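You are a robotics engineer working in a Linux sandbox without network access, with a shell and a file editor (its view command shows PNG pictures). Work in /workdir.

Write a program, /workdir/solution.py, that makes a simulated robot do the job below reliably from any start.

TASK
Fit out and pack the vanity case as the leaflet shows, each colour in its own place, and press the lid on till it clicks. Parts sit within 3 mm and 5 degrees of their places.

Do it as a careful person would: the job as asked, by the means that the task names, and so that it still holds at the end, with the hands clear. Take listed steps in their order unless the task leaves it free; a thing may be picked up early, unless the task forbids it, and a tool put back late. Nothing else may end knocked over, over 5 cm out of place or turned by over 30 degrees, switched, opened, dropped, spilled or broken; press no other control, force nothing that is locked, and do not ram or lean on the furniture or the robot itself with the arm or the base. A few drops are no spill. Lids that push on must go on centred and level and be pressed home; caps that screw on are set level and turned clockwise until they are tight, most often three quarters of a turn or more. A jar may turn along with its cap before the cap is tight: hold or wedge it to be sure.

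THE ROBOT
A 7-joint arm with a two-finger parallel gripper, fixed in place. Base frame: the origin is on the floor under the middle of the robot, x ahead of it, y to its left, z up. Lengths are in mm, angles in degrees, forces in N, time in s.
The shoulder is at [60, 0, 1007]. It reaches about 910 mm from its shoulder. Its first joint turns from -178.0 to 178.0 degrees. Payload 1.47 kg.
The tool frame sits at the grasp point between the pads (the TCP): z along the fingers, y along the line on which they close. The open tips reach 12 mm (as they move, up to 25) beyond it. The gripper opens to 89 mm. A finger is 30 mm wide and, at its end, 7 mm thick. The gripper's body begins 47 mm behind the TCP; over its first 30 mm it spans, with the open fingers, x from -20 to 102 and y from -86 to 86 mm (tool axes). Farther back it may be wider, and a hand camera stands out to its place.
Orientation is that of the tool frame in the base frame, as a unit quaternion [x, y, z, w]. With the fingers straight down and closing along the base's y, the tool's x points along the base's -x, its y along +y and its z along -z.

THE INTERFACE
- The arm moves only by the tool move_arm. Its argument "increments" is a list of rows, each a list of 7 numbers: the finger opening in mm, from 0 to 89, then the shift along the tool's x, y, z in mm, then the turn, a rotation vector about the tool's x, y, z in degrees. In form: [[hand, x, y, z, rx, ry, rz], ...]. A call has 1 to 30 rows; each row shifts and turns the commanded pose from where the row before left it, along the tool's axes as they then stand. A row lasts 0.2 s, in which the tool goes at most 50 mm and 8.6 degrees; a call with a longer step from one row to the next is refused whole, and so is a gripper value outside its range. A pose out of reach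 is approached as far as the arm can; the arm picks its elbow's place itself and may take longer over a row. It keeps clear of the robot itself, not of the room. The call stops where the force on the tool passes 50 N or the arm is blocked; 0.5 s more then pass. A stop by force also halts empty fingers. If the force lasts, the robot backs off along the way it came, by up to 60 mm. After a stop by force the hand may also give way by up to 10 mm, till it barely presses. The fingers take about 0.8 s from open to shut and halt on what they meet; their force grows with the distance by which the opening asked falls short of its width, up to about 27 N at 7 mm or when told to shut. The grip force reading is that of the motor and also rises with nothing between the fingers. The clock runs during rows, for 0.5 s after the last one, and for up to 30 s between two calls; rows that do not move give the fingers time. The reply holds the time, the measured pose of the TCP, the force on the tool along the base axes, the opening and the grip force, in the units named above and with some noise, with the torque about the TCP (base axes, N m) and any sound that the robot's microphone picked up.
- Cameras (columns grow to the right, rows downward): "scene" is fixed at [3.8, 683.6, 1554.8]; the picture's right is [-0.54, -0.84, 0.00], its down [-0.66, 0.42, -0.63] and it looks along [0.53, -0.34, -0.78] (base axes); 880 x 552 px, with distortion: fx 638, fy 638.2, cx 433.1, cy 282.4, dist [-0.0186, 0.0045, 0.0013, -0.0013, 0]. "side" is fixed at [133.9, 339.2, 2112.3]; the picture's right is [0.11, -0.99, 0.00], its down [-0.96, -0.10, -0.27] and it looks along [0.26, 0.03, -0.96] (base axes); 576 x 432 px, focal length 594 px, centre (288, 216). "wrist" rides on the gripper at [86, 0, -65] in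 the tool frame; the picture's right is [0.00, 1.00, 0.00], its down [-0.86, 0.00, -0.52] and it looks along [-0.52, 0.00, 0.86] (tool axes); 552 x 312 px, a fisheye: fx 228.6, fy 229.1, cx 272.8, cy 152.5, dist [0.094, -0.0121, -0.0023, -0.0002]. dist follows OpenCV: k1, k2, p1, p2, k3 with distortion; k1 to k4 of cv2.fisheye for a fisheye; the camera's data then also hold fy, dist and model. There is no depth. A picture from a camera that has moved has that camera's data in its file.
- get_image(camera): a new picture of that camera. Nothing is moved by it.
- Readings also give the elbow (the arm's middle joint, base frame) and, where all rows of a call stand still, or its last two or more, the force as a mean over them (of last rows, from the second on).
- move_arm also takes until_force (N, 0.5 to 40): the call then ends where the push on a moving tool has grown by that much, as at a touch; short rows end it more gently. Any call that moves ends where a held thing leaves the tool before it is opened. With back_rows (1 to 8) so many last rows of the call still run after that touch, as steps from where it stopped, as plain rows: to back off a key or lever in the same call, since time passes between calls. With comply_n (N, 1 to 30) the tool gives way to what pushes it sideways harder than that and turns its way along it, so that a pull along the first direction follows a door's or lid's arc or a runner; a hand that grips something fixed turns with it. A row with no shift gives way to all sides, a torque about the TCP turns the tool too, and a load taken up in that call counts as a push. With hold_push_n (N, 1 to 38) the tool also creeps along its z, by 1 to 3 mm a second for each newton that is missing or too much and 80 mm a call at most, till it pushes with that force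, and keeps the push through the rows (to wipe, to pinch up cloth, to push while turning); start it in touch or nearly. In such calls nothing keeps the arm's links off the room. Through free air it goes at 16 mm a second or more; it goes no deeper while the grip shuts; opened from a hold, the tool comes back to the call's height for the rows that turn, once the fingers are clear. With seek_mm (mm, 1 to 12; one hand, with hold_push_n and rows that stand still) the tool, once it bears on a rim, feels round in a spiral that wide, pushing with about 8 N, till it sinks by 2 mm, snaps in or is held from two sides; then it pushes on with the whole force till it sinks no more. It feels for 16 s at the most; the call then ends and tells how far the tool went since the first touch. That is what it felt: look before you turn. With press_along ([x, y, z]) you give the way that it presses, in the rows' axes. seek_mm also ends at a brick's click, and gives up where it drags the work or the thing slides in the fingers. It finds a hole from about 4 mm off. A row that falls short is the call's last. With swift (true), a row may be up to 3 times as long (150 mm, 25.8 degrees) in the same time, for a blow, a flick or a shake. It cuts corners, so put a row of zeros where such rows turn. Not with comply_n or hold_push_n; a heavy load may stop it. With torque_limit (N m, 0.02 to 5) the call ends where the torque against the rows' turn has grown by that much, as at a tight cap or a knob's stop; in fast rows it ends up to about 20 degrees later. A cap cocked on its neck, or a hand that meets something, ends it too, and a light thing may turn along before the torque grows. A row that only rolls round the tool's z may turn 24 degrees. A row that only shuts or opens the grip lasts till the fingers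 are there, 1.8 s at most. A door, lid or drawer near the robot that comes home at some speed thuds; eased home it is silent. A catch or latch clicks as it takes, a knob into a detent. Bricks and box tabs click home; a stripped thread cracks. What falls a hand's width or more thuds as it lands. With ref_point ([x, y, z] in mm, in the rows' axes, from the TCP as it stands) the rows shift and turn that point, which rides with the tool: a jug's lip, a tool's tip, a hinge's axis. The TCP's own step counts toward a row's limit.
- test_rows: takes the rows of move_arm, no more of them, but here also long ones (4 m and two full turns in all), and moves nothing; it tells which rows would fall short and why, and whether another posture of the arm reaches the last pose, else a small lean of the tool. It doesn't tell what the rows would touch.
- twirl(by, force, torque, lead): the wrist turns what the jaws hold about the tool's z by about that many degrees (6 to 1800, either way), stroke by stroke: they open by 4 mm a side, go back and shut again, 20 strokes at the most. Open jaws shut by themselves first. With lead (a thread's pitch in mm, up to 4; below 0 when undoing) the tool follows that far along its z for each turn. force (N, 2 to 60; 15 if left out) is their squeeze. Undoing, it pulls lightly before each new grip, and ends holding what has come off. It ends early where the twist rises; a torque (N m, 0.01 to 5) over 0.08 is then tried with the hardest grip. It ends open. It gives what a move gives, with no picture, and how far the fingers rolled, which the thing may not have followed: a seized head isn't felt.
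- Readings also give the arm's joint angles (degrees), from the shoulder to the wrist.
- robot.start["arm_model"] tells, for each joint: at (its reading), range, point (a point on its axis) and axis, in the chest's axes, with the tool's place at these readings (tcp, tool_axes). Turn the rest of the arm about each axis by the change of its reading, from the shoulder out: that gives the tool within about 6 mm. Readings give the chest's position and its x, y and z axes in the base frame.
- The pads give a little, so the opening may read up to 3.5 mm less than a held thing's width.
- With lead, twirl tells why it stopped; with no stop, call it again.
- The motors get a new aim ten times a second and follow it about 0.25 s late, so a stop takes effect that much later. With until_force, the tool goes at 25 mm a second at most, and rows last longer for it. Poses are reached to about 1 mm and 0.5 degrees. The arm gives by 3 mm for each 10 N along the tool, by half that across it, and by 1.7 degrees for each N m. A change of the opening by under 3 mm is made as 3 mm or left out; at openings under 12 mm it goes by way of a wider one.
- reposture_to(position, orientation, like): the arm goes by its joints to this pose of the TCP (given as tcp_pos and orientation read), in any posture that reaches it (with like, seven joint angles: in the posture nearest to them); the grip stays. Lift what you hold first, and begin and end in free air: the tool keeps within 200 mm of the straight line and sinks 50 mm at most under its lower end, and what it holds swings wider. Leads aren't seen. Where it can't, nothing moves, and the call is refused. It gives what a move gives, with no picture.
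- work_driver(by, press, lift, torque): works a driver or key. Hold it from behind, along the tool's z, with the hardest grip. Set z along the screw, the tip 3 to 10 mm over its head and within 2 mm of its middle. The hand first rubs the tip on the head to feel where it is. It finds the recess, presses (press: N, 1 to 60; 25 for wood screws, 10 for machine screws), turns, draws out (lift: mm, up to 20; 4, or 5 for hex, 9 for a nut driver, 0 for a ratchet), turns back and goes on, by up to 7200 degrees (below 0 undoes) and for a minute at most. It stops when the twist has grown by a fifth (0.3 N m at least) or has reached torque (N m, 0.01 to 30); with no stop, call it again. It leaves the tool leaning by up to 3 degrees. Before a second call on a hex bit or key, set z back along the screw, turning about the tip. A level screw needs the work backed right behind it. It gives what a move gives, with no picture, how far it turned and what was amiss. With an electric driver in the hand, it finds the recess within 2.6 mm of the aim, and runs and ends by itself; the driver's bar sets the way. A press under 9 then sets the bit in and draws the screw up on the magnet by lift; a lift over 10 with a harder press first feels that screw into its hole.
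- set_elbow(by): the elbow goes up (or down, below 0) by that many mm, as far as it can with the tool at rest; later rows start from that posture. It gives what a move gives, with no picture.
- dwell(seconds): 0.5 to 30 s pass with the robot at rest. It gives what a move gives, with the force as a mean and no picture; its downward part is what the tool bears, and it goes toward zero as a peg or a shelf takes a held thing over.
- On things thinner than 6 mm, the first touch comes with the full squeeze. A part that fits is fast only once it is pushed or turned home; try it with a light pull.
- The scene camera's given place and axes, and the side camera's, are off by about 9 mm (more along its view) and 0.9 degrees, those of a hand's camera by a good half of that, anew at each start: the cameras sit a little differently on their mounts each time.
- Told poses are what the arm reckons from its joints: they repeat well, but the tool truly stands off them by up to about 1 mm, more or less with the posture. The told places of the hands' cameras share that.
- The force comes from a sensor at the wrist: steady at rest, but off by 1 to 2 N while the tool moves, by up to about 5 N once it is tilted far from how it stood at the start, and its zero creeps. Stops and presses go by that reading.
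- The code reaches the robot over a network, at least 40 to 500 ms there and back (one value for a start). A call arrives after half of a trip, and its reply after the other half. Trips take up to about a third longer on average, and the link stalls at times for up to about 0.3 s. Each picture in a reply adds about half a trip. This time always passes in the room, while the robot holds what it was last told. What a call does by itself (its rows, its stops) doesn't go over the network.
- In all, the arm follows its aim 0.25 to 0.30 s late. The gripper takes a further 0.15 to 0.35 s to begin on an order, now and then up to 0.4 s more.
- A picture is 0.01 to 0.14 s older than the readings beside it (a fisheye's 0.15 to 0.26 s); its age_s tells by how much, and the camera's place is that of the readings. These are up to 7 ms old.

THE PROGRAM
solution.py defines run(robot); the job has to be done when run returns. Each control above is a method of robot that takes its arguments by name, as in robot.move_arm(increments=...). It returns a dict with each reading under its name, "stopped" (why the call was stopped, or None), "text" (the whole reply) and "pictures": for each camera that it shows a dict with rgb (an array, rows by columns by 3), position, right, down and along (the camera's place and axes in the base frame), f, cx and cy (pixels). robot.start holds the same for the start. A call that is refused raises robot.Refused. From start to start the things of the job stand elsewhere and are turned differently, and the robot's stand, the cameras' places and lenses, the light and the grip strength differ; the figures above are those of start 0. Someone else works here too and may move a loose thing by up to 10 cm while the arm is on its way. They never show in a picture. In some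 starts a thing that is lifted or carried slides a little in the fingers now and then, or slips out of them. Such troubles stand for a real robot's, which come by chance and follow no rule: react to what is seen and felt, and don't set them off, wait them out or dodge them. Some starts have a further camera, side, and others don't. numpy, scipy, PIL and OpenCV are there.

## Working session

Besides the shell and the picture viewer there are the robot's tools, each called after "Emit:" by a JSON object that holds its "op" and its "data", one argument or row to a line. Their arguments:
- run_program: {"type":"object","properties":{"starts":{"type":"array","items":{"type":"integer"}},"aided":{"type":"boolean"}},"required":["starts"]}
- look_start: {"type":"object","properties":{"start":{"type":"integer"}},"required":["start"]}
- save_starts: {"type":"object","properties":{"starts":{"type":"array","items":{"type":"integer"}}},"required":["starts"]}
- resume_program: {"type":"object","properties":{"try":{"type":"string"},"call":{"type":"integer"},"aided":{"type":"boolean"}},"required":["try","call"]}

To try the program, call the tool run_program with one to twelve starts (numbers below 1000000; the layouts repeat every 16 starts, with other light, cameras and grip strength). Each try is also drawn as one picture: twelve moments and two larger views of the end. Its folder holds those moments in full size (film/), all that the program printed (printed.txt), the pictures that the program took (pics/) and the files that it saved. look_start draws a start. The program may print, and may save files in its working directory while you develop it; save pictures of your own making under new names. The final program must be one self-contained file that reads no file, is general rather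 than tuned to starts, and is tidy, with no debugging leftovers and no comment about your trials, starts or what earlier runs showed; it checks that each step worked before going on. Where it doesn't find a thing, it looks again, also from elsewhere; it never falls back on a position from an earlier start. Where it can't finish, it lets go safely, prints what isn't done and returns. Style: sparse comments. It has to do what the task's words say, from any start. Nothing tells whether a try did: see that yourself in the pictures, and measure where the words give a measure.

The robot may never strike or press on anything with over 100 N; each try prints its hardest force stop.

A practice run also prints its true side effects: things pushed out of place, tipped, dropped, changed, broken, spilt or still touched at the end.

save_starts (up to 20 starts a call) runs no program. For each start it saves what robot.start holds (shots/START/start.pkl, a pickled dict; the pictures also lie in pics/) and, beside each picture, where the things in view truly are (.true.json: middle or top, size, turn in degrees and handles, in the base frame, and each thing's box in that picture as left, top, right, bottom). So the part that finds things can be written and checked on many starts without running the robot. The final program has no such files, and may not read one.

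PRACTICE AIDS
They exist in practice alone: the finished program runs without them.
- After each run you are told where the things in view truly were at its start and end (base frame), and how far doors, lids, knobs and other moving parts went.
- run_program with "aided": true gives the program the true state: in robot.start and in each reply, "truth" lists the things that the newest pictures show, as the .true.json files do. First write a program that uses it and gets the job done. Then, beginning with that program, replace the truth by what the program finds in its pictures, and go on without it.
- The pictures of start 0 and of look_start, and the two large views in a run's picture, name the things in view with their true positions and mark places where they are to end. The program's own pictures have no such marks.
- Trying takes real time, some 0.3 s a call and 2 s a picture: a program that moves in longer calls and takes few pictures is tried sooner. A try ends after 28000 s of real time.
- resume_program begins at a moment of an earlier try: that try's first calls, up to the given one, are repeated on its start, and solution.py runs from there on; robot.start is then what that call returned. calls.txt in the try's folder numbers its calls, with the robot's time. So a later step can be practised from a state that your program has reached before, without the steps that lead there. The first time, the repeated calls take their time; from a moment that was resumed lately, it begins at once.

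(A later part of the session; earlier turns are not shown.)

```bash
cd /workdir && cat src/b1_models.py src/b2_view.py
```

```text
# ---------------------------------------------------------------- the things
# Each has its origin in the middle of its underside. The case's x runs along it, its y to the back.

BOARD_HEIGHT = 18.0
# Log brightness, red against green, and yellow against blue, all against the grey board.
TONES = {paint: np.float32(values) for paint, values in {
    "board": (0, 0, 0), "table": (0.25, 0.04, 0.04), "wood": (-0.45, 0.27, 0.4), "paper": (0.3, 0.06, 0.06),
    "pink": (0, 0.52, 0.11), "cream": (0.25, 0.08, 0.09), "gold": (0, 0.3, 0.8), "glass": (0.09, 0.1, 0.06),
    "red": (-0.55, 0.9, 0.4), "purple": (-0.6, 0.4, -0.38), "teal": (-0.5, -0.58, -0.24), "green": (-0.1, -0.35, 0.3),
    "blue": (-0.25, -0.35, -0.52), "yellow": (0.1, 0.21, 0.97), "label": (0.2, 0.05, 0.09), "black": (-0.95, 0.02, 0.01),
    "orange": (-0.05, 0.8, 0.87), "silver": (0.35, 0.02, 0.02), "brown": (-0.4, 0.38, 0.28), "dark": (-1.4, 0, 0)}.items()}
PALE = ("cream", "glass", "label", "silver")


def fingertip(opening):
    return np.sqrt(55 ** 2 - (opening / 2 - 9) ** 2) - 29.9


def hand_solid(opening, whole=True):
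    pad, tip = opening / 2, fingertip(opening)
    pieces = []
    for s in (-1, 1):
        pivot = (0, s * (pad + 12.5), tip - 47)
        knuckle = (0, s * (pad + 49 - opening / 8), tip - 68 - opening / 6.5)
        pieces += [box(15, (s * pad, s * (pad + 7)), (tip - 41, tip)),
                   box(8, (s * pad, s * (pad + 13.5)), (tip - 41, tip - 5)),
                   box(15, (s * (pad + 4), s * (pad + 19)), (tip - 54, tip - 41)),
                   along(lambda n: box(8, 8, (0, n + 4)), pivot, knuckle),
                   along(lambda n: box(15, 6, (0, n)), pivot, (0, s * 20, -73))]
        if whole:
            pieces.append(along(lambda n: box(8, 8, (0, n)), knuckle, (0, s * 40, -88)))
    pieces.append(box(26, 53, (-90, -47)))
    if whole:
        pieces += [box(37, 53, (-160, -90)), drum(50, (-280, -160)), box((-58, -30), 18, (-123, -87)),
                   box((78, 111), 16, (-101, -62)), along(lambda n: box(6, 6, (0, n)), (37, 0, -125), (90, 0, -88))]
    return union(pieces)


def case_solid():
    pieces = [frame(110, 75, 5, (0, 70), "pink"), box(110, 75, (0, 5), "pink", "")]
    for s, t in itertools.product((-1, 1), repeat=2):
        pieces += [box((s * 105, s * 97), (t * 70, t * 62), (5, 62), "pink", ""),
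                   box((s * 105, s * 99), (t * 2, t * 5), (5, 44), "pink", "")]
        pieces += [box((t * 35 + r * 2, t * 35 + r * 5), (s * 70, s * 64), (5, 44), "pink", "") for r in (-1, 1)]
    return union(pieces)


def bench_solid():
    """The table, the work board with its stops and holders, and the leaflet, about the case."""
    leaflet = box((-255, 185), 3, (0, 305), "paper").at(pose((0, 185, -BOARD_HEIGHT), rot(X * -28)))
    return union([box((-900, 490), (-262, 450), (-60, -BOARD_HEIGHT), "table"),
                  box(365, (-230, 110), (-BOARD_HEIGHT, 0), "board"), leaflet,
                  box(50, (-86, -76), (0, 12), "wood"), box(50, (76, 86), (0, 12), "wood"),
                  box((-121, -111), 40, (0, 12), "wood"), box((111, 121), 40, (0, 12), "wood")])


def divider_solid(half, slots):
    ends = [-half, *(s + side * 3 for s in slots for side in (-1, 1)), half]
    return union([box(half, 1.5, (0, 20), "cream", "")]
                 + [box(span, 1.5, (20, 40), "cream") for span in zip(ends[::2], ends[1::2])])


def bottle_solid(paint):
    return union([drum(15.5, (0, 18), paint, ""), drum(15, (18, 21), paint, "outline"),
                  drum(10, (21, 28), paint, ""), drum(7.5, (28, 53.5), "gold")])


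def pot_solid(paint):
    return union([drum(18.5, (0.5, 5), paint, "outline"), drum(19, (5, 27), "label"), drum(19.5, (27, 47.4), paint)])


def lipstick_solid(paint):
    return union(box(x, 9.3, (0.7, 19.3), p) for x, p in (((-36.3, -5.7), paint), ((-5.7, -0.5), "gold"), ((-0.5, 36.3), paint)))


def compact_solid():
    return union([drum(27.2, (0, 16.5), "brown"), drum(8, (10, 16.7), "gold", "top")])


def tray_solid():
    ring = [box(1.5, 8.3, (4, 10), "cream", "top").at(pose(55.5 * X + 31 * out, rot(Z * bearing(out)))) for out in circle(31, 16)]
    return union([frame(104, 69, 3, (0, 18.3), "cream"), box(103, 68, (0, 4), "cream", ""),
                  box(2, 67, (4, 12), "cream", "top"), box(3.5, 24.5, (12, 34.5), "gold", "outline"), *ring,
                  *(box((-102, -1), (s * 20.5, s * 23.5), (4, 10), "cream", "top") for s in (-1, 1))])


def lid_solid():
    tube = [((-29, 0, 62), (29, 0, 62))]
    for s in (-1, 1):
        tube += [((s * 27, 0, 62), (s * 38.7, 0, 54)), ((s * 38.7, 0, 56), (s * 38.7, 0, 30))]
    return union([frame(109.8, 74.8, 5.5, (0.5, 30.4), "pink", "all"), frame(104.3, 69.3, 4.5, (27, 30.8), "gold"),
                  box(104, 69, (27, 30), "glass", ""), *(along(lambda n: drum(5.7, (0, n), "gold", "outline"), a, b) for a, b in tube)])


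class Thing:
    def __init__(self, name, kind, solid, keys, place):
        self.name, self.kind, self.solid, self.keys, self.place = name, kind, solid, keys, place
        self.corners = solid.creases(5, every=True)[0]
        self.middle = (self.corners.min(0) + self.corners.max(0)) / 2
        self.size = self.corners.max(0) - self.corners.min(0)
        self.round = kind in ("bottle", "pot", "compact")
        self.T = None
        self.done = False

    def centre(self, T=None):
        return apply(self.T if T is None else T, self.middle)

    def tilt(self):
        return angle_between(self.T[:3, 2], Z)


def leaflet_steps():
    """The parts in the leaflet's order, each with its place in the case."""
    yield Thing("long divider", "divider", divider_solid(104.5, (-35, 35)), ["cream"], pose((0, 0, 5)))
    for side, x in (("left", -35), ("right", 35)):
        yield Thing(f"{side} short divider", "divider", divider_solid(69.5, ()), ["cream"], pose((x, 0, 5), rot(Z * 90)))
    for paint, x in (("red", -70), ("purple", 0), ("teal", 70)):
        yield Thing(f"{paint} bottle", "bottle", bottle_solid(paint), [paint], pose((x, 35, 5)))
    for paint, x in (("green", -70), ("blue", 0), ("yellow", 70)):
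        yield Thing(f"{paint} pot", "pot", pot_solid(paint), [paint], pose((x, -35, 5)))
    yield Thing("tray", "tray", tray_solid(), ["gold"], pose((0, 0, 62)))
    for paint, keys, y in (("silver", ["gold"], -44.7), ("orange", ["orange"], 0), ("black", ["gold", "black"], 44.7)):
        yield Thing(f"{paint} lipstick", "lipstick", lipstick_solid(paint), keys, pose((-51.5, y, 66)))
    yield Thing("compact", "compact", compact_solid(), ["gold", "brown"], pose((55.3, 0, 66)))
    yield Thing("lid", "lid", lid_solid(), ["gold"], pose((0, 0, 70)))


# ---------------------------------------------------------------- seeing

MIX = np.float32([[0.35, 0.45, 0.2], [1.2, -1.2, 0], [0.5, 0.5, -1]]).T


def tone(rgb):
    """Log brightness and two log colour ratios, so that light and shade only shift the first."""
    return np.log(np.asarray(rgb, np.float32) + 6) @ MIX


def sample(image, uv, nearest=False):
    flat = uv.reshape(-1, 2).astype(np.float32)
    padded = np.concatenate([flat, np.zeros((-len(flat) % 256, 2), np.float32)]).reshape(-1, 256, 2)
    if not len(flat):
        return np.zeros(uv.shape[:-1] + image.shape[2:], image.dtype)
    values = cv2.remap(image, padded, None, cv2.INTER_NEAREST if nearest else cv2.INTER_LINEAR)
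    return values.reshape(-1, *image.shape[2:])[:len(flat)].reshape(uv.shape[:-1] + image.shape[2:])


class View:
    def __init__(self, picture, tool=None, opening=None):
        u, _, vt = np.linalg.svd(np.column_stack([picture["right"], picture["down"], picture["along"]]))
        self.T = self.told = pose(picture["position"], u @ vt)
        self.focal = np.float32([picture["f"], picture.get("fy", picture["f"])])
        self.centre = np.float32([picture["cx"], picture["cy"]])
        self.fisheye = picture.get("model") == "fisheye"
        self.k = [float(k) for k in picture["dist"]] if self.fisheye else None
        self.rgb = cv2.GaussianBlur(np.float32(picture["rgb"])[..., :3], (0, 0), 0.6)
        self.tool, self.opening = tool, opening
        self.maps = {}
        self.mount(np.zeros(6))
        self.balance()

    def balance(self, cast=None):
        """Takes the camera's colour cast (if not given, the picture's own) and its brightness out of the tones."""
        tones = tone(self.rgb)
        values = tones[::3, ::3][self.open()[::3, ::3] > 0]
        self.cast = np.median(values[:, 1:], axis=0) if cast is None else cast
        grey = values[np.linalg.norm(values[:, 1:] - self.cast, axis=1) < 0.12]
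        self.tones = tones - np.float32([np.median((grey if len(grey) > 300 else values)[:, 0]), *self.cast])
        self.maps = {"open": self.open()}

    def mount(self, error):
        self.T = self.told @ pose(error[:3], rot(error[3:]))
        self.eye = self.T[:3, 3]
        self.maps.pop("open", None)

    def bend(self, t):
        k, s = self.k, t * t
        return 1 + s * (k[0] + s * (k[1] + s * (k[2] + s * k[3])))

    def project(self, points):
        q = (points - self.eye.astype(points.dtype)) @ self.T[:3, :3].astype(points.dtype)
        if self.fisheye:
            r = np.hypot(q[..., 0], q[..., 1]) + 1e-6
            t = np.minimum(np.arctan2(r, q[..., 2]), 1.6)
            scale = t * self.bend(t) / r
        else:
            scale = 1 / np.maximum(q[..., 2], 1)
        return q[..., :2] * scale[..., None] * self.focal + self.centre

    def rays(self, uv):
        m = (np.asarray(uv, float) - self.centre) / self.focal
        d = np.linalg.norm(m, axis=-1, keepdims=True) + 1e-9
        t = np.arctan(d)
        for _ in range(8 * self.fisheye):
            t = d / self.bend(t)
        return np.concatenate([m * np.sin(t) / d, np.cos(t)], -1) @ self.T[:3, :3].T

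    def on_level(self, uv, z):
        rays = self.rays(uv)
        return self.eye + rays * ((z - self.eye[2]) / np.minimum(rays[..., 2], -0.05))[..., None]

    def open(self):
        """1 where the picture shows the room, not the fingers or the lens's border."""
        if "open" not in self.maps:
            mask = np.zeros(self.rgb.shape[:2], np.uint8)
            mask[3:-3, 3:-3] = 1
            if self.fisheye:
                rows, columns = np.indices(mask.shape)
                mask[np.hypot(columns - self.centre[0], rows - self.centre[1]) > 1.13 * self.focal[0]] = 0
            if self.tool is not None:
                hand = hand_solid(self.opening, whole=False).at(self.tool)
                hand.half = hand.half + 1.2
                for k in range(len(hand)):
                    uv = self.project(hand[[k]].creases(12, every=True)[0])
                    corners = apply(pose(hand.middle[k], hand.axes[k]), hand.half[k] * list(itertools.product((-1, 1), repeat=3)))
                    cv2.fillConvexPoly(mask, cv2.convexHull(np.int32(np.vstack([uv, self.project(corners)]))), 0)
            self.maps["open"] = cv2.erode(mask, np.ones((3, 3), np.uint8))
        return self.maps["open"]

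    def likeness(self, paint):
        """0 to 1 for each pixel: how well it matches a paint in some light."""
        if paint not in self.maps:
            light, colour = TONES[paint][0], TONES[paint][1:]
            strength = np.linalg.norm(colour)
            share = np.clip(self.tones[..., 1:] @ colour / strength ** 2, 0.65, 1.5)
            off = ((self.tones[..., 1:] - share[..., None] * colour) ** 2).sum(2) / (0.05 + 0.09 * strength) ** 2
            low, high = (-0.45, 2) if paint in PALE else (-2, 0.3) if paint == "black" else (-0.95, 0.7)
            level = self.tones[..., 0] - light
            self.maps[paint] = np.exp(-0.5 * (off + ((level - np.clip(level, low, high)) / 0.15) ** 2)).astype(np.float32)
        return self.maps[paint]

    def grain(self):
        """Edge strength times the cosine and sine of twice the edge's angle."""
        if "grain" not in self.maps:
            gx, gy = (cv2.Sobel(self.tones, cv2.CV_32F, k, 1 - k) / 8 for k in (1, 0))
            xx, yy, xy = (gx * gx).sum(2), (gy * gy).sum(2), (gx * gy).sum(2)
            field = np.dstack([xx - yy, 2 * xy]) / (xx + yy + 0.003)[..., None]
            self.maps["grain"] = cv2.GaussianBlur(field, (0, 0), 0.9)
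        return self.maps["grain"]

    def shows(self, point):
        return bool(sample(self.open(), self.project(point[None]), nearest=True)[0])


class Edges:
    """The edges of a thing that one view should show, and the contrast expected across each."""

    def __init__(self, view, thing, T, world):
        self.view = view
        solid = thing.solid.at(T)
        distance = np.linalg.norm(thing.centre(T) - view.eye)
        spacing = max(2.5 * distance / view.focal[0], thing.size.max() / 45)
        P, tangent, _, _, pieces = solid.creases(spacing, view.eye)
        uv = view.project(P)
        keep = sample(view.open(), uv, nearest=True) > 0
        P, tangent, uv, smooth = P[keep], tangent[keep], uv[keep], solid.edges[pieces[keep]] == "outline"
        self.points = self.tangents = self.contrast = np.zeros((0, 3))
        if not keep.any():
            return
        scene = solid + self.in_sight(world, thing.centre(T), np.linalg.norm(thing.size) / 2)
        depth = np.linalg.norm(P - view.eye, axis=1)
        run = view.project(P + tangent) - uv
        keep = (scene.cast(view.eye, unit(P - view.eye), 0.15)[0] > depth - 0.5) \
            & (np.linalg.norm(run, axis=1) * depth > 0.3 * view.focal[0])
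        P, tangent, uv, depth, smooth = P[keep], tangent[keep], uv[keep], depth[keep], smooth[keep]
        across = unit(run[keep][:, ::-1] * [-1, 1])
        if not keep.any():
            return
        sides = []
        for s in (-1, 1):
            far, piece, normal = scene.cast(view.eye, view.rays(uv + s * 0.9 * across))
            look = np.array([TONES[p] for p in scene.paint[piece]])
            look[:, 0] += 0.5 * (normal[:, 2] - 1) - 0.25 * (far > depth + 4)
            look[far > 1e4] = TONES["board"]
            sides.append((look, piece < len(solid), far < depth - 8, scene.paint[piece]))
        contrast = sides[1][0] - sides[0][0]
        keep = (np.linalg.norm(contrast, axis=1) > 0.12) & (sides[0][1] | sides[1][1]) & ~sides[0][2] & ~sides[1][2]
        keep &= ~(smooth & (sides[0][3] == sides[1][3]))
        self.points, self.tangents, self.contrast = apply(inv(T), P[keep]), tangent[keep] @ T[:3, :3], contrast[keep]

    def in_sight(self, world, centre, radius):
        ray = unit(centre - self.view.eye)
        line = self.view.eye + np.arange(20, np.linalg.norm(centre - self.view.eye) + 150, 15)[:, None] * ray
        return world[world.distances(line).min(0) < radius + 10]

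    def match(self, T, reach):
        """Finds each edge in the picture, about reach pixels from where T puts it."""
        P = apply(T, self.points)
        uv = self.view.project(P)
        run = unit(self.view.project(P + self.tangents @ T[:3, :3].T) - uv)
        self.across = run[:, ::-1] * [-1, 1]
        ticks = np.arange(-int(4 * reach) - 5, int(4 * reach) + 6) / 2
        line = uv[:, None] + ticks[:, None] * self.across[:, None]
        profile = sum(sample(self.view.rgb, line + s * run[:, None]) for s in (-1, 0, 1)) / 3
        level = profile[:, np.abs(ticks) <= reach + 1].mean(1, keepdims=True) + 10
        step, ticks = (profile[:, 4:] - profile[:, :-4]) / level @ MIX, ticks[2:-2]
        colour = np.linalg.norm(self.contrast[:, 1:], axis=1, keepdims=True)
        trust = colour ** 2 / (colour ** 2 + 0.06)
        light = np.where(np.abs(self.contrast[:, :1]) > 0.2, step[..., 0] * np.sign(self.contrast[:, :1]), np.abs(step[..., 0]))
        response = trust * np.einsum("nsk,nk->ns", step[..., 1:], unit(self.contrast[:, 1:])) + (1 - 0.75 * trust) * light
        response *= sample(self.view.open(), line[:, 2:-2], nearest=True)
        a, b, c = response[:, :-2], response[:, 1:-1], response[:, 2:]
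        strength = np.where((b > a) & (b >= c) & (b > 0), b * b / (b * b + 0.006), 0)
        offset = ticks[1:-1] + 0.25 * np.clip((a - c) / np.minimum(a - 2 * b + c, -1e-6), -1, 1)
        best = np.arange(len(P)), (strength * np.abs(b) ** 0.5 * np.exp(-0.5 * (offset / reach) ** 2)).argmax(1)
        self.found, self.strength = uv + offset[best][:, None] * self.across, strength[best]
        self.support = (strength * np.exp(-0.5 * (offset / 0.8) ** 2)).max(1)

    def linearise(self, T, scale):
        """Weighted misfits in pixels, their gradients by the points' places, and those places."""
        P = apply(T, self.points)
        misfit = ((self.view.project(P + 0.1 * np.eye(4, 3)[:, None]) - self.found) * self.across).sum(2)
        weight = np.sqrt(self.strength) / (1 + (misfit[3] / scale) ** 2)
        return misfit[3] * weight, (misfit[:3] - misfit[3]).T / 0.1 * weight[:, None], P


FREE = (50, 50, 50, 30, 30, 30)
LEVEL = (50, 50, 0.4, 0.1, 0.1, 30)
PIXEL_NOISE = 1.5


class Fit:
    """A thing's pose from its edges. give holds how far it may shift (mm) and turn (degrees) along axes."""

    def __init__(self, thing, T, views, world, give=FREE, axes=np.eye(3), about=None, reaches=(4, 2.5, 1.5, 1, 1)):
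        self.T, self.quality, self.count, start = T, 0.0, 0, T
        hinge = apply(inv(T), thing.centre(T) if about is None else about)
        stiffness = np.kron(np.eye(2), axes.T) / np.array(give)[:, None]
        listed = None
        for reach in reaches:
            if listed is None or mismatch(thing, self.T, listed, whole=True) > 1.2:
                listed = self.T
                self.edges = [e for e in (Edges(view, thing, self.T, world) for view in views) if len(e.points) > 3]
            if not self.edges:
                return
            for edges in self.edges:
                edges.match(self.T, reach)
            for _ in range(3):
                pivot = apply(self.T, hinge)
                drift = np.concatenate([pivot - apply(start, hinge), rotvec(self.T @ inv(start))])
                rows, misfits = [stiffness], [stiffness @ drift]
                for edges in self.edges:
                    misfit, gradient, P = edges.linearise(self.T, reach)
                    rows.append(np.hstack([gradient, np.radians(np.cross(P - pivot, gradient))]) / PIXEL_NOISE)
                    misfits.append(misfit / PIXEL_NOISE)
                J = np.vstack(rows)
                step = -np.linalg.solve(J.T @ J, J.T @ np.concatenate(misfits))
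                self.T = shifted(turned(self.T, step[3:], pivot), step[:3])
        for edges in self.edges:
            edges.match(self.T, 1)
        support = np.concatenate([edges.support for edges in self.edges])
        self.count = len(support)
        self.quality = support.sum() / (self.count + 5)
        self.doubt = np.sqrt(np.diag(np.linalg.inv(J.T @ J)))


def mismatch(thing, A, B, whole=False):
    """The farthest that a point of the thing lies apart in two poses, leaving out a round thing's spin."""
    turn = angle_between(A[:3, 2], B[:3, 2]) if thing.round and not whole else np.linalg.norm(rotvec(A @ inv(B)))
    return np.linalg.norm(thing.centre(A) - thing.centre(B)) + np.radians(turn) * thing.size.max() / 2


def calibrate(case, views, world, error, reaches):
    """Finds the hand camera's mounting error together with the case's pose."""
    stiffness = np.diag(1 / np.array([8, 8, 8, 0.8, 0.8, 0.8, 100, 100, 100, 30]))
    for reach in reaches:
        for view in views:
            view.mount(error)
        found = [e for e in (Edges(view, case, case.T, world) for view in views) if len(e.points) > 3]
        for edges in found:
            edges.match(case.T, reach)
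        for _ in range(4):
            rows, misfits = [stiffness], [stiffness @ np.append(error, np.zeros(4))]
            for edges in found:
                view = edges.view
                view.mount(error)
                misfit, gradient, P = edges.linearise(case.T, reach)
                rows.append(np.hstack([-gradient @ view.told[:3, :3], -np.radians(np.cross(P - view.eye, gradient)) @ view.T[:3, :3],
                                       gradient, np.radians(np.cross(P - case.T[:3, 3], gradient))[:, 2:]]) / PIXEL_NOISE)
                misfits.append(misfit / PIXEL_NOISE)
            J = np.vstack(rows)
            step = -np.linalg.solve(J.T @ J, J.T @ np.concatenate(misfits))
            error = error + step[:6]
            case.T = shifted(turned(case.T, step[9] * Z, case.T[:3, 3]), step[6:9])
    for view in views:
        view.mount(error)
    return error, np.concatenate([edges.support for edges in found] + [[0]]).mean()
```

```bash
cd /workdir && cat src/b3_search.py src/c_arm.py
```

```text
def best_views(views, point, count):
    """The views that show a point from nearest and most nearly above."""
    def cost(view):
        d = view.eye - point
        return np.linalg.norm(d) + np.hypot(d[0], d[1]) * 0.5
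    return sorted((view for view in views if view.shows(point)), key=cost)[:count]


def floor_under(world, points):
    """Height of the world's top under each point."""
    return np.array([p[2] + 300 - world.cast(p + 300 * Z, -Z[None])[0][0] for p in points])


class Search:
    """Finds a thing anywhere in some views: poses are drawn at patches of its colours, scored and bred."""

    def __init__(self, thing, views, world, bench):
        self.thing, self.views, self.world, self.bench = thing, views, world, bench
        self.random = np.random.default_rng(len(views))
        solid = thing.solid
        P, N, area, piece = solid.skin(np.clip(thing.size.max() / 25, 3, 6))
        bare = solid.distances(P + 0.4 * N).min(1) > 0.1
        self.paints = sorted(set(solid.paint))
        self.skins = []
        for paint in self.paints:
            which = np.flatnonzero(bare & (solid.paint[piece] == paint))
            which = self.random.permutation(which)[:70]
            self.skins.append((np.float32(P[which]), np.float32(N[which]), np.float32(area[which])))
        P, tangent, a, b, _ = solid.creases(4)
        which = self.random.permutation(np.flatnonzero(solid.distances(P + 0.5 * (a + b)).min(1) > 0.2))[:130]
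        self.creases = [np.float32(column[which]) for column in (P, tangent, a, b)]

    def score(self, R, p, views):
        """How well colours and edges agree, for poses with axes R and origins p."""
        turn, p = np.float32(R.transpose(0, 2, 1)), np.float32(p)[:, None]
        shares = np.array([0.4 if paint in PALE else 1.0 for paint in self.paints])
        total = np.zeros(len(p))
        for view in views:
            eye = (np.float32(view.eye) - p) @ np.float32(R)
            for paint, share, (P, N, area) in zip(self.paints, shares / shares.sum(), self.skins):
                uv = view.project(P @ turn + p)
                weight = np.maximum((unit(eye - P) * N).sum(2), 0) * area * sample(view.open(), uv, nearest=True)
                total += share * (weight * sample(view.likeness(paint), uv)).sum(1) / (weight.sum(1) + 0.04 * area.sum())
            P, tangent, a, b = self.creases
            uv = view.project(P @ turn + p)
            run = unit(view.project((P + tangent) @ turn + p) - uv)
            weight = (np.maximum(((eye - P) * a).sum(2), ((eye - P) * b).sum(2)) > 0) * sample(view.open(), uv, nearest=True)
            grain = sample(view.grain(), uv)
            match = grain[..., 0] * (run[..., 1] ** 2 - run[..., 0] ** 2) - 2 * grain[..., 1] * run[..., 0] * run[..., 1]
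            total += (2.0 if shares.max() < 1 else 1.3) * (weight * match).sum(1) / (weight.sum(1) + 10)
        return total / max(len(views), 1)

    def patches(self):
        """Groups of rays through patches of the thing's colours that nothing known accounts for."""
        groups, level = [], self.bench[2, 3] + self.thing.size[2] * 0.7
        for view, paint in itertools.product(self.views, self.thing.keys):
            mask = np.uint8(view.likeness(paint) > 0.4) & view.open()
            if paint in PALE:
                mask &= cv2.morphologyEx(view.tones[..., 0], cv2.MORPH_TOPHAT, np.ones((9, 9))) > 0.2
            count, labels, stats, middles = cv2.connectedComponentsWithStats(mask)
            points = view.on_level(middles[1:], level)
            local = apply(inv(self.bench), points)
            distance = np.linalg.norm(points - view.eye, axis=1)
            area = stats[1:, 4] * (distance / view.focal[0]) ** 2
            for k in np.flatnonzero((area > 25) & (area < 2.5 * np.prod(np.sort(self.thing.size)[1:])) & (stats[1:, 4] > 5)
                                    & (np.abs(local[:, 0]) < 560) & (np.abs(local[:, 1] + 50) < 270)):
                pixels = np.argwhere(labels == k + 1)[:, ::-1]
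                rays = view.rays(pixels[self.random.integers(len(pixels), size=30)])
                _, piece, _ = self.world.cast(view.eye, rays, -1.5)
                known = self.world.paint[piece]
                rays = rays[~np.isin(known, (paint, "paper", "yellow" if paint == "gold" else paint))]
                if len(rays) < 12:
                    continue
                group = next((g for g in groups if np.linalg.norm(g[0] - points[k]) < 30), None)
                if group is None:
                    group = (points[k], [])
                    groups.append(group)
                group[1].append((view, paint, rays))
        return sorted(groups, key=lambda group: -len(group[1]))[:24]

    def resting(self, count):
        """Ways in which the thing might lie."""
        kind, random = self.thing.kind, self.random
        heading = random.uniform(-180, 180, count)
        over = np.zeros(count)
        if kind in ("bottle", "pot"):
            over = 90.0 * (random.random(count) < 0.6)
        if kind == "divider":
            astray = random.random(count) < 0.4
            heading = np.where(astray, heading, bearing(self.bench[:3, 0]) + 90.0 * (random.random(count) < 0.2))
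            over = 90.0 * (astray & (random.random(count) < 0.7))
        limit = {"lipstick": 18, "compact": 20, "lid": 5, "tray": 4}.get(kind, 0)
        lean = random.normal(0, 1, (count, 3)) * [1, 1, 0] * limit * (random.random((count, 1)) < 0.4)
        return (Rotation.from_rotvec(lean, degrees=True)
                * Rotation.from_euler("ZX", np.column_stack([heading, over]), degrees=True)).as_matrix()

    def draw(self, point, sources, count):
        R = self.resting(count)
        ground = floor_under(self.world, point + np.vstack([np.zeros((3, 3)), 22 * circle(22, 25)]))
        ground = np.clip(ground, self.bench[2, 3] - BOARD_HEIGHT, self.bench[2, 3] + 90)
        height = self.random.choice(ground, count) - (R[:, 2] @ self.thing.corners[::3].T).min(1)
        p = np.zeros((count, 3))
        for k, (view, paint, rays) in enumerate(sources):
            part = slice(k, None, len(sources))
            P, N, _ = self.skins[self.paints.index(paint)]
            facing = R[part, 2] @ N.T + self.random.random((len(R[part]), len(N)))
            anchor = np.einsum("kij,kj->ki", R[part], P[facing.argmax(1)])
            ray = rays[self.random.integers(len(rays), size=len(anchor))]
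            p[part] = view.eye + ray * ((height[part] + anchor[:, 2] - view.eye[2]) / ray[:, 2])[:, None] - anchor
        return R, p

    def breed(self, R, p, score, views, rounds=(1, 0.7, 0.5, 0.3), count=120):
        thing = self.thing
        turn = np.degrees(7 / thing.size.max())
        for scale in rounds:
            elite = np.argsort(-score)[:12]
            parent = self.random.choice(elite, count)
            spin = Rotation.from_rotvec(self.random.normal(0, turn * scale, (count, 3)), degrees=True).as_matrix() @ R[parent]
            moved = p[parent] + (R[parent] - spin) @ thing.middle + self.random.normal(0, 2.5 * scale, (count, 3))
            R, p = np.concatenate([R[elite], spin]), np.concatenate([p[elite], moved])
            score = np.concatenate([score[elite], self.score(spin, moved, views)])
        return pose(p[score.argmax()], R[score.argmax()])

    def rate(self, T, views):
        """The fit that starts at T, with a merit from both its edges and its colours."""
        fit = Fit(self.thing, T, views, self.world, give=(20, 20, 20, 10, 10, 10), reaches=(2.5, 1.5, 1, 1))
        fit.merit = fit.quality + self.score(fit.T[None, :3, :3], fit.T[None, :3, 3], views)[0] / 2
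        return fit

    def better_way_round(self, fit, views):
        thing = self.thing
        if thing.kind not in ("lipstick", "tray", "pot"):
            return fit
        axis = fit.T[:3, 2] if thing.kind == "tray" else np.cross(fit.T[:3, 2 if thing.round else 0], [0.01, 0, 1])
        other = self.rate(turned(fit.T, 180 * unit(axis), thing.centre(fit.T)), views)
        return max(fit, other, key=lambda f: f.merit)

    def run(self, effort=1):
        starts = []
        for point, sources in self.patches():
            views = best_views(self.views, point, 3)
            R, p = self.draw(point, sources, effort * (500 if self.thing.size.max() > 100 else 250))
            score = self.score(R, p, views[:2])
            starts.append((score.max(), R, p, score, views))
        fits = []
        for _, R, p, score, views in sorted(starts, key=lambda s: -s[0])[:3 * effort]:
            elite = np.argsort(-score)[:40]
            T = self.breed(R[elite], p[elite], self.score(R[elite], p[elite], views), views)
            views = best_views(self.views, self.thing.centre(T), 3)
            fits.append((self.rate(T, views), views))
        if not fits:
            return None
        return self.better_way_round(*max(fits, key=lambda f: f[0].merit))


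# ---------------------------------------------------------------- the arm

SHOULDER_TO_WRIST, WRIST_OFFSET, WRIST_TO_TCP = 648.0, 76.0, 247.0
CAMERA = pose([86, 0, -65], np.column_stack([Y, unit(np.array([-0.856, 0, -0.517])), unit(np.array([-0.517, 0, 0.856]))]))


class Arm:
    def __init__(self, robot):
        self.robot = robot
        model = robot.start["arm_model"]
        chest = pose(robot.start["chest position"], np.array(robot.start["chest axes"]).T)
        self.shoulder = apply(chest, model["point"][0])
        self.opening = 89.0
        self.heard = ""
        self.read(robot.start)

    def read(self, reply):
        self.reply = reply
        self.T = pose(reply["tcp_pos"], Rotation.from_quat(reply["orientation"]).as_matrix())
        self.width = reply["grip_width"]
        self.force = np.array(reply["contact_force"], float)
        self.moment = np.array(reply["moment"], float)
        self.heard += str(reply.get("heard") or "")

    def slack(self, T):
        """Roughly how far inside the arm's reach a pose lies."""
        d = T[:3, 3] - WRIST_TO_TCP * T[:3, 2] - self.shoulder
        along = d @ T[:3, 2]
        across = np.linalg.norm(d - along * T[:3, 2])
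        return SHOULDER_TO_WRIST - np.hypot(along, across - WRIST_OFFSET)

    def outward(self, p):
        return bearing(p - self.shoulder)

    def twist(self, T, near=0.0):
        """The tool's heading from the outward direction; of its equals the one closest to near."""
        return near + wrap(heading_and_lean(T)[0] - self.outward(T[:3, 3]) - near)

    def present_twist(self):
        return self.twist(self.T, -self.reply["joint angles"][6])

    def path(self, A, twist_a, B, twist_b, step, turn, ease=True):
        """Poses along the straight line from A to B, with the heading wound from one twist to the other."""
        heading, lean_a = heading_and_lean(A)
        lean_b = heading_and_lean(B)[1]
        spin = twist_b - twist_a + wrap(self.outward(B[:3, 3]) - self.outward(A[:3, 3]))
        shift = B[:3, 3] - A[:3, 3]
        rows = max(np.linalg.norm(shift) / step, np.hypot(abs(spin), np.linalg.norm(lean_b - lean_a)) * 1.08 / turn)
        count = int(rows) + 1
        speed = np.ones(count)
        if ease and rows > 0.5:
            speed = np.concatenate([[0.3, 0.7], np.ones(count - 1), [0.7, 0.3]])
        return [pose(A[:3, 3] + s * shift, rot(lean_a + s * (lean_b - lean_a)) @ downward(heading + s * spin))
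                for s in np.cumsum(speed) / speed.sum()]

    def rows(self, start, poses):
        steps = [inv(a) @ b for a, b in zip([start] + poses, poses)]
        return [[float(x) for x in (self.opening, *d[:3, 3], *rotvec(d))] for d in steps]

    def route(self, goals, step, turn, ease=True):
        """Poses through goals, each a pose or a pose with its twist."""
        A, twist_a, poses = self.T, self.present_twist(), []
        for goal in goals:
            B, twist_b = goal if isinstance(goal, tuple) else (goal, self.twist(goal, twist_a))
            poses += self.path(A, twist_a, B, twist_b, step, turn, ease)
            A, twist_a = B, twist_b
        return poses

    def can_follow(self, goals):
        for turn in (30, 60, 120):
            rows = self.rows(self.T, self.route(goals, 2000, turn, ease=False))
            if len(rows) <= 30:
                break
        try:
            return "every row is in reach" in self.robot.test_rows(increments=rows)["text"]
        except self.robot.Refused:
            return False

    def move(self, *goals, step=40.0, turn=8.0, ease=True, **options):
        """Goes through the goals and settles. Returns why it stopped short, or None."""
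        rows = self.rows(self.T, self.route(goals, step, turn, ease))
        rows += [[self.opening] + [0.0] * 6] * 2
        for first in range(0, len(rows), 30):
            self.read(self.robot.move_arm(increments=rows[first:first + 30], **options))
            stopped = self.reply["stopped"]
            if stopped or "out of reach" in self.reply["text"]:
                self.wait()
                return stopped or "out of reach"
        return None

    def wait(self, seconds=0.5):
        self.read(self.robot.dwell(seconds=seconds))

    def grip(self, opening):
        self.opening = float(np.clip(opening, 0, 89))
        self.read(self.robot.move_arm(increments=[[self.opening] + [0.0] * 6] * 2))
```

```bash
cd /workdir && cat dev/lib.py dev/t6.py dev/collect.py; cat v/all.txt | head -80
```

```text
import pickle, glob, time, sys
src=''.join(open(f).read() for f in sorted(glob.glob('/workdir/src/*.py')))
open('/workdir/dev/sol.py','w').write(src)
sys.path.insert(0,'/workdir/dev')
from sol import *
np.set_printoptions(suppress=True,linewidth=200,precision=2)
def load(d):
    log=pickle.load(open(glob.glob(f'/workdir/runs/{d}/log.pkl')[0],'rb'))
    V=[]
    for l in log:
        if l.get('cam')=='wrist':
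            if 'T' not in l: l['T']=pose(l['r']['tcp_pos'],Rotation.from_quat(l['r']['orientation']).as_matrix()); l['width']=l['r']['grip_width']
            v=View(l['pic'],l['T'],l['width']); v.tag=l.get('tag'); v.truth=l['truth']; V.append(v)
    return log,V
def tile(ims,cols):
    ims=list(ims); h=max(i.shape[0] for i in ims); w=max(i.shape[1] for i in ims)
    ims=[np.pad(i,((0,h-i.shape[0]),(0,w-i.shape[1]),(0,0))) for i in ims]
    while len(ims)%cols: ims.append(ims[0]*0)
    return np.vstack([np.hstack(ims[i:i+cols]) for i in range(0,len(ims),cols)])
def save(im,f='/workdir/v/a.png'): cv2.imwrite(f,im[...,::-1])
def draw(e,T,size=300,gain=1.5,text=''):
    v=e.view; uv=v.project(apply(T,e.points)); c=(uv.min(0)+uv.max(0))/2; r=max((uv.max(0)-uv.min(0)).max()/2+8,20); k=size/2/r
    M=np.array([[k,0,size/2-k*c[0]],[0,k,size/2-k*c[1]]])
    im=np.clip(cv2.warpAffine(v.rgb*(0.6+0.4*v.open()[...,None]).astype(np.float32),M,(size,size),flags=cv2.INTER_CUBIC)*gain,0,255).astype(np.uint8)
    for p,s in zip(uv,e.support):
        q=M@[*p,1]; cv2.circle(im,(int(q[0]*16),int(q[1]*16)),20,(0,255,0) if s>.5 else (255,0,255),-1,cv2.LINE_AA,4)
    cv2.putText(im,text,(3,14),0,0.45,(255,255,0))
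    return im
def truth_of(th,truth):
    w=th.name.split()
    key={'bottle':w[0]+' mini','pot':w[0]+' travel','lipstick':w[0]+' square','tray':'tray','compact':'compact','lid':'case lid','divider':' '.join(w[-2:]),'case':'xx'}[th.kind]
    c=[t for t in truth if key in t['name']]
    if 'short' in key and len(c)==2: c.sort(key=lambda t:t['centre'][0]-t['centre'][1]); c=[c[w[0]=='right']]
    return c[0] if c else None
def true_pose(th,t):
    R=rot(Z*t['yaw'])
    return pose(np.array(t['centre'])-R@th.middle,R)
def new_case(T):
    c=Thing('case','case',case_solid(),'pink',np.eye(4)); c.T=T; return c
def prepared(d):
    log,V=load(d); C=log[0]['C']; case=new_case(C)
    import os
    f=f'/workdir/runs/{d}/cal.pkl'
    if os.path.exists(f): e,case.T=pickle.load(open(f,'rb'))
    else:
        e,q=calibrate(case,V[:10],bench_solid().at(C),np.zeros(6),(10,8,6,4,2.5,1.5,1,1)); pickle.dump((e,case.T),open(f,'wb'))
    for v in V: v.mount(e)
    return log,V,case
RUNS=[d.split('/')[-1] for d in sorted(glob.glob('/workdir/runs/009*'))]
def nearest(V,c,n=4):
    ok=[v for v in V if sample(v.open(),v.project(c[None]),True)[0]]
    return sorted(ok,key=lambda v:np.linalg.norm(v.eye-c))[:n]
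def true_world(log,V,case):
    things=list(leaflet_steps()); tr={}
    for th in things:
        t=truth_of(th,log[0]['truth']); th.t=t; th.T=true_pose(th,t)
        if th.kind=='divider' : pass
    return things
def others(things,case,th):
    return union([bench_solid().at(case.T),case.solid.at(case.T)]+[t.solid.at(t.T) for t in things if t is not th and t.T is not None])
from lib import *
import sol
for d in [RUNS[int(k)] for k in sys.argv[1].split(',')]:
    log,V,case=prepared(d); V=V[:10]; cast=np.median([v.cast for v in V],0)
    for v in V: v.balance(cast)
    things=list(leaflet_steps()); ims=[]; print(d,cast); t0=time.time()
    for kind in ('pot','bottle','lid','tray','divider','compact','lipstick'):
        for th in [t for t in things if t.kind==kind][::(-1 if kind=='lipstick' else 1)]:
            t=time.time(); f=Search(th,V,others(things,case,th),case.T).run(); tr=truth_of(th,log[0]['truth'])
            if f is None: print('  ',th.name,'NONE'); continue
            th.T=f.T; err=th.centre()-tr['centre']; yaw=wrap(bearing(f.T[:3,0])-tr['yaw'])
            bad=np.linalg.norm(err)>4.5 or f.merit<.8 or (th.kind in('tray','lipstick') and abs(yaw)>6)
            if bad or len(sys.argv)>2: print('  ',th.name,err.round(1),'yaw',round(yaw),'tilt',round(th.tilt()),tr.get('tilt'),'q',round(f.quality,2),'m',round(f.merit,2),round(time.time()-t,1),'BAD' if bad else '')
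            ims.append(draw(f.edges[0],f.T,250,1.4,th.name))
    print('  time',round(time.time()-t0,1))
save(tile(ims,5))

import pickle
def run(robot):
    arm = Arm(robot)
    log = []
    def find(name): return [t for t in arm.reply['truth'] if name in t['name']]
    ld = find('long divider')[0]
    C = pose([ld['centre'][0], ld['centre'][1], 758], rot(Z*ld['yaw'])) @ pose([0,120,0])
    yaw = ld['yaw']
    def pic(tag, cam='wrist'):
        q = robot.get_image(camera=cam)
        log.append(dict(tag=tag, pic=q['pictures'][cam], cam=cam, T=arm.T, width=arm.width, truth=arm.reply['truth'], clock=arm.reply['clock']))
    def look(tag, p, heading, pitch, roll=0):
        R = downward(yaw+heading, pitch, roll)
        T = pose(apply(C, p) - R @ CAMERA[:3,3], R)
        why = arm.move((T, arm.twist(T)))
        if why or arm.slack(T) < 10: print(tag, p, why, round(arm.slack(T)), np.round(arm.reply['joint angles']), (arm.T-T)[:3,3].round(1))
        pic(tag)
    log.append(dict(tag='start', pics=robot.start['pictures'], T=arm.T, truth=robot.start['truth'], C=C))
    arm.opening = 0.0
    look('cal', (-60,-70,260), 180, 20, -15)
    look('cal', (0,20,230), 90, 10)
    look('cal', (60,-70,260), 0, 20, 15)
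    for p in [(330,-60,290),(220,-170,290),(110,-60,290),(0,-170,290),(-110,-60,290),(-220,-170,290),(-330,-60,290)]:
        look('survey', p, 90, 31)
    for t in list(arm.reply['truth']):
        if t.get('tilt',0) > 3 and t['tilt'] != 90 or 'silver' in t['name'] or 'tray' in t['name']:
            c = apply(inv(C), t['centre'])
            look(t['name'], c+[-60,-30,190 if 'lid' not in t['name'] else 220], 120, 31)
            look(t['name'], c+[60,-30,190 if 'lid' not in t['name'] else 220], 60, 31)
    print('clock', arm.reply['clock'])
    pickle.dump(log, open('log.pkl','wb'))
0 [410.9, 102.4, 1073.3] [0.001, 1.0, -0.001, 0.0] ['scene', 'wrist', 'side'] [   3.8  683.6 1554.8] LD [549.0, 336.0, 778.0] -45.0 [-0.2, 0.0, 1007.1]
   long divider               [0 0] 778.0 0.0   
   short divider              [-78 -40] 778.0 0.0   
   short divider              [ 78 -40] 778.0 0.0   
   red mini polish bottle     [-231  -59] 785.0 10.0   
   purple mini polish bottle  [-351    0] 785.0 91.0   
   teal mini polish bottle    [-287   28] 785.0 60.0   
   green travel pot           [-22 -97] 782.0 -107.0   
   blue travel pot            [-340 -104] 782.0 103.0   
   yellow travel pot          [-105 -103] 782.0 132.0   
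   lift-out tray              [-252  145] 775.0 0.0   
   black square lipstick      [215 -75] 768.0 -2.0   
   orange square lipstick     [187   9] 768.0 48.0   
   silver square lipstick     [ 184 -137] 750.0 -16.0 TILT 90 [740.0, 760.0] 
   bronzer compact            [334 -62] 766.0 84.0   
   vanity case lid            [251 145] 793.0 0.0   
1 [363.6, 347.5, 1041.6] [0.0, 1.0, 0.0, 0.0] ['scene', 'wrist', 'side'] [-238.3  477.  1376.1] LD [513.0, 301.0, 778.0] -45.0 [-0.1, -0.0, 1006.9]
   long divider               [0 0] 778.0 0.0   
   short divider              [-78 -40] 778.0 0.0   
   short divider              [ 78 -40] 778.0 0.0   
   red mini polish bottle     [-268  -15] 785.0 83.0   
   purple mini polish bottle  [-162   11] 785.0 178.0   
   teal mini polish bottle    [-354    4] 785.0 -139.0   
   green travel pot           [-194  -64] 782.0 0.0   
   blue travel pot            [-339  -84] 782.0 30.0   
   yellow travel pot          [-265  -64] 782.0 0.0   
   lift-out tray              [-252  146] 775.0 0.0   
   black square lipstick      [-29 -91] 768.0 -166.0   
   orange square lipstick     [169  35] 768.0 2.0   
   silver square lipstick     [217 -91] 768.0 80.0   
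   bronzer compact            [382  -4] 759.0 97.0 TILT 27 [737.0, 781.0] 
   vanity case lid            [252 145] 793.0 0.0   
   vanity case work board     [ 0 61] 755.0 0.0  [740.0, 770.0] 
2 [213.1, 453.1, 1092.1] [0.0, 1.0, 0.0, 0.0] ['scene', 'wrist', 'side'] [ 676.7 -899.6 1596.2] LD [584.0, 160.0, 778.0] -45.0 [-0.0, -0.1, 1007.2]
   long divider               [0 0] 778.0 0.0   
   short divider              [-78 -40] 778.0 0.0   
   short divider              [ 78 -40] 778.0 0.0   
   red mini polish bottle     [-171  -93] 785.0 173.0   
   purple mini polish bottle  [-269 -127] 767.0 -4.0  [740.0, 794.0] 
   teal mini polish bottle    [-117  -92] 785.0 -168.0   
   green travel pot           [-54 -81] 782.0 159.0   
   blue travel pot            [-332   19] 782.0 -150.0   
   yellow travel pot          [-204   27] 782.0 110.0   
   lift-out tray              [-251  145] 775.0 0.0   
   black square lipstick      [249 -96] 768.0 -55.0   
   orange square lipstick     [202  10] 768.0 58.0   
   silver square lipstick     [ 122 -141] 750.0 175.0 TILT 90 [740.0, 760.0] 
   bronzer compact            [354 -58] 766.0 132.0   
   vanity case lid            [252 145] 793.0 0.0   
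   ?? {'name': 'purple pyjama shorts', 'centre': [321.0, 725.0, 773.0], 'corners': [[286.0, 838.0, 741.0], [203.0, 712.0, 774.0], [400.0, 593.0, 742.0], [466.0, 695.0, 743.0]], 'top_z': 855.0, 'own_corners': [[282.0, 700.0, 741.0], [379.0, 615.0, 741.0], [453.0, 689.0, 746.0], [366.0, 812.0, 742.0]], 'lies_open': 0.18, 'neck': [389.0, 686.0, 741.0], 'box': [0, 136, 91, 226]}
3 [250.6, 324.4, 1016.1] [-0.001, 1.0, 0.0, 0.001] ['scene', 'wrist', 'side'] [ 702.3 -467.6 1460.8] LD [513.0, 230.0, 778.0] -45.0 [-0.1, -0.0, 1006.9]
   long divider               [0 0] 778.0 0.0   
   short divider              [-78 -40] 778.0 0.0   
   short divider              [ 78 -40] 778.0 0.0   
   red mini polish bottle     [-117  -71] 785.0 -172.0   
   purple mini polish bottle  [-212  -47] 785.0 79.0   
   teal mini polish bottle    [-334   11] 785.0 0.0   
   green travel pot           [-275   37] 782.0 107.0   
   blue travel pot            [-410  -66] 760.0 -87.0 TILT 88 [732.0, 788.0] 
   yellow travel pot          [-221 -103] 782.0 -22.0   
   lift-out tray              [-252  146] 775.0 0.0   
   black square lipstick      [337 -95] 768.0 -147.0   
   orange square lipstick     [ 141 -101] 768.0 -82.0   
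   silver square lipstick     [ -47 -100] 768.0 -28.0   
   bronzer compact            [376  -8] 761.0 -11.0 TILT 33 [737.0, 785.0] 
   vanity case lid            [252 146] 793.0 0.0   
   vanity case work board     [ 0 61] 755.0 0.0  [740.0, 770.0] 
4 [195.8, 318.5, 1112.2] [-0.001, 1.0, -0.001, 0.001] ['scene', 'wrist', 'side'] [-181.9  741.  1360.5] LD [513.0, 301.0, 778.0] -45.0 [-0.0, 0.1, 1007.0]
   long divider               [0 0] 778.0 0.0   
   short divider              [-78 -40] 778.0 0.0   
   short divider              [ 78 -40] 778.0 0.0   
   red mini polish bottle     [-275   37] 785.0 -28.0   
   purple mini polish bottle  [-165   36] 785.0 -56.0   
   teal mini polish bottle    [-354   24] 785.0 -44.0   
   green travel pot           [-197 -107] 782.0 -150.0   
   blue travel pot            [-411  -77] 759.0 -92.0 TILT 88 [732.0, 787.0] 
   yellow travel pot          [-265  -64] 782.0 0.0   
   lift-out tray              [-252  146] 775.0 0.0   
   black square lipstick      [-30 -71] 768.0 -2.0   
   orange square lipstick     [ 114 -105] 768.0 -127.0   
```

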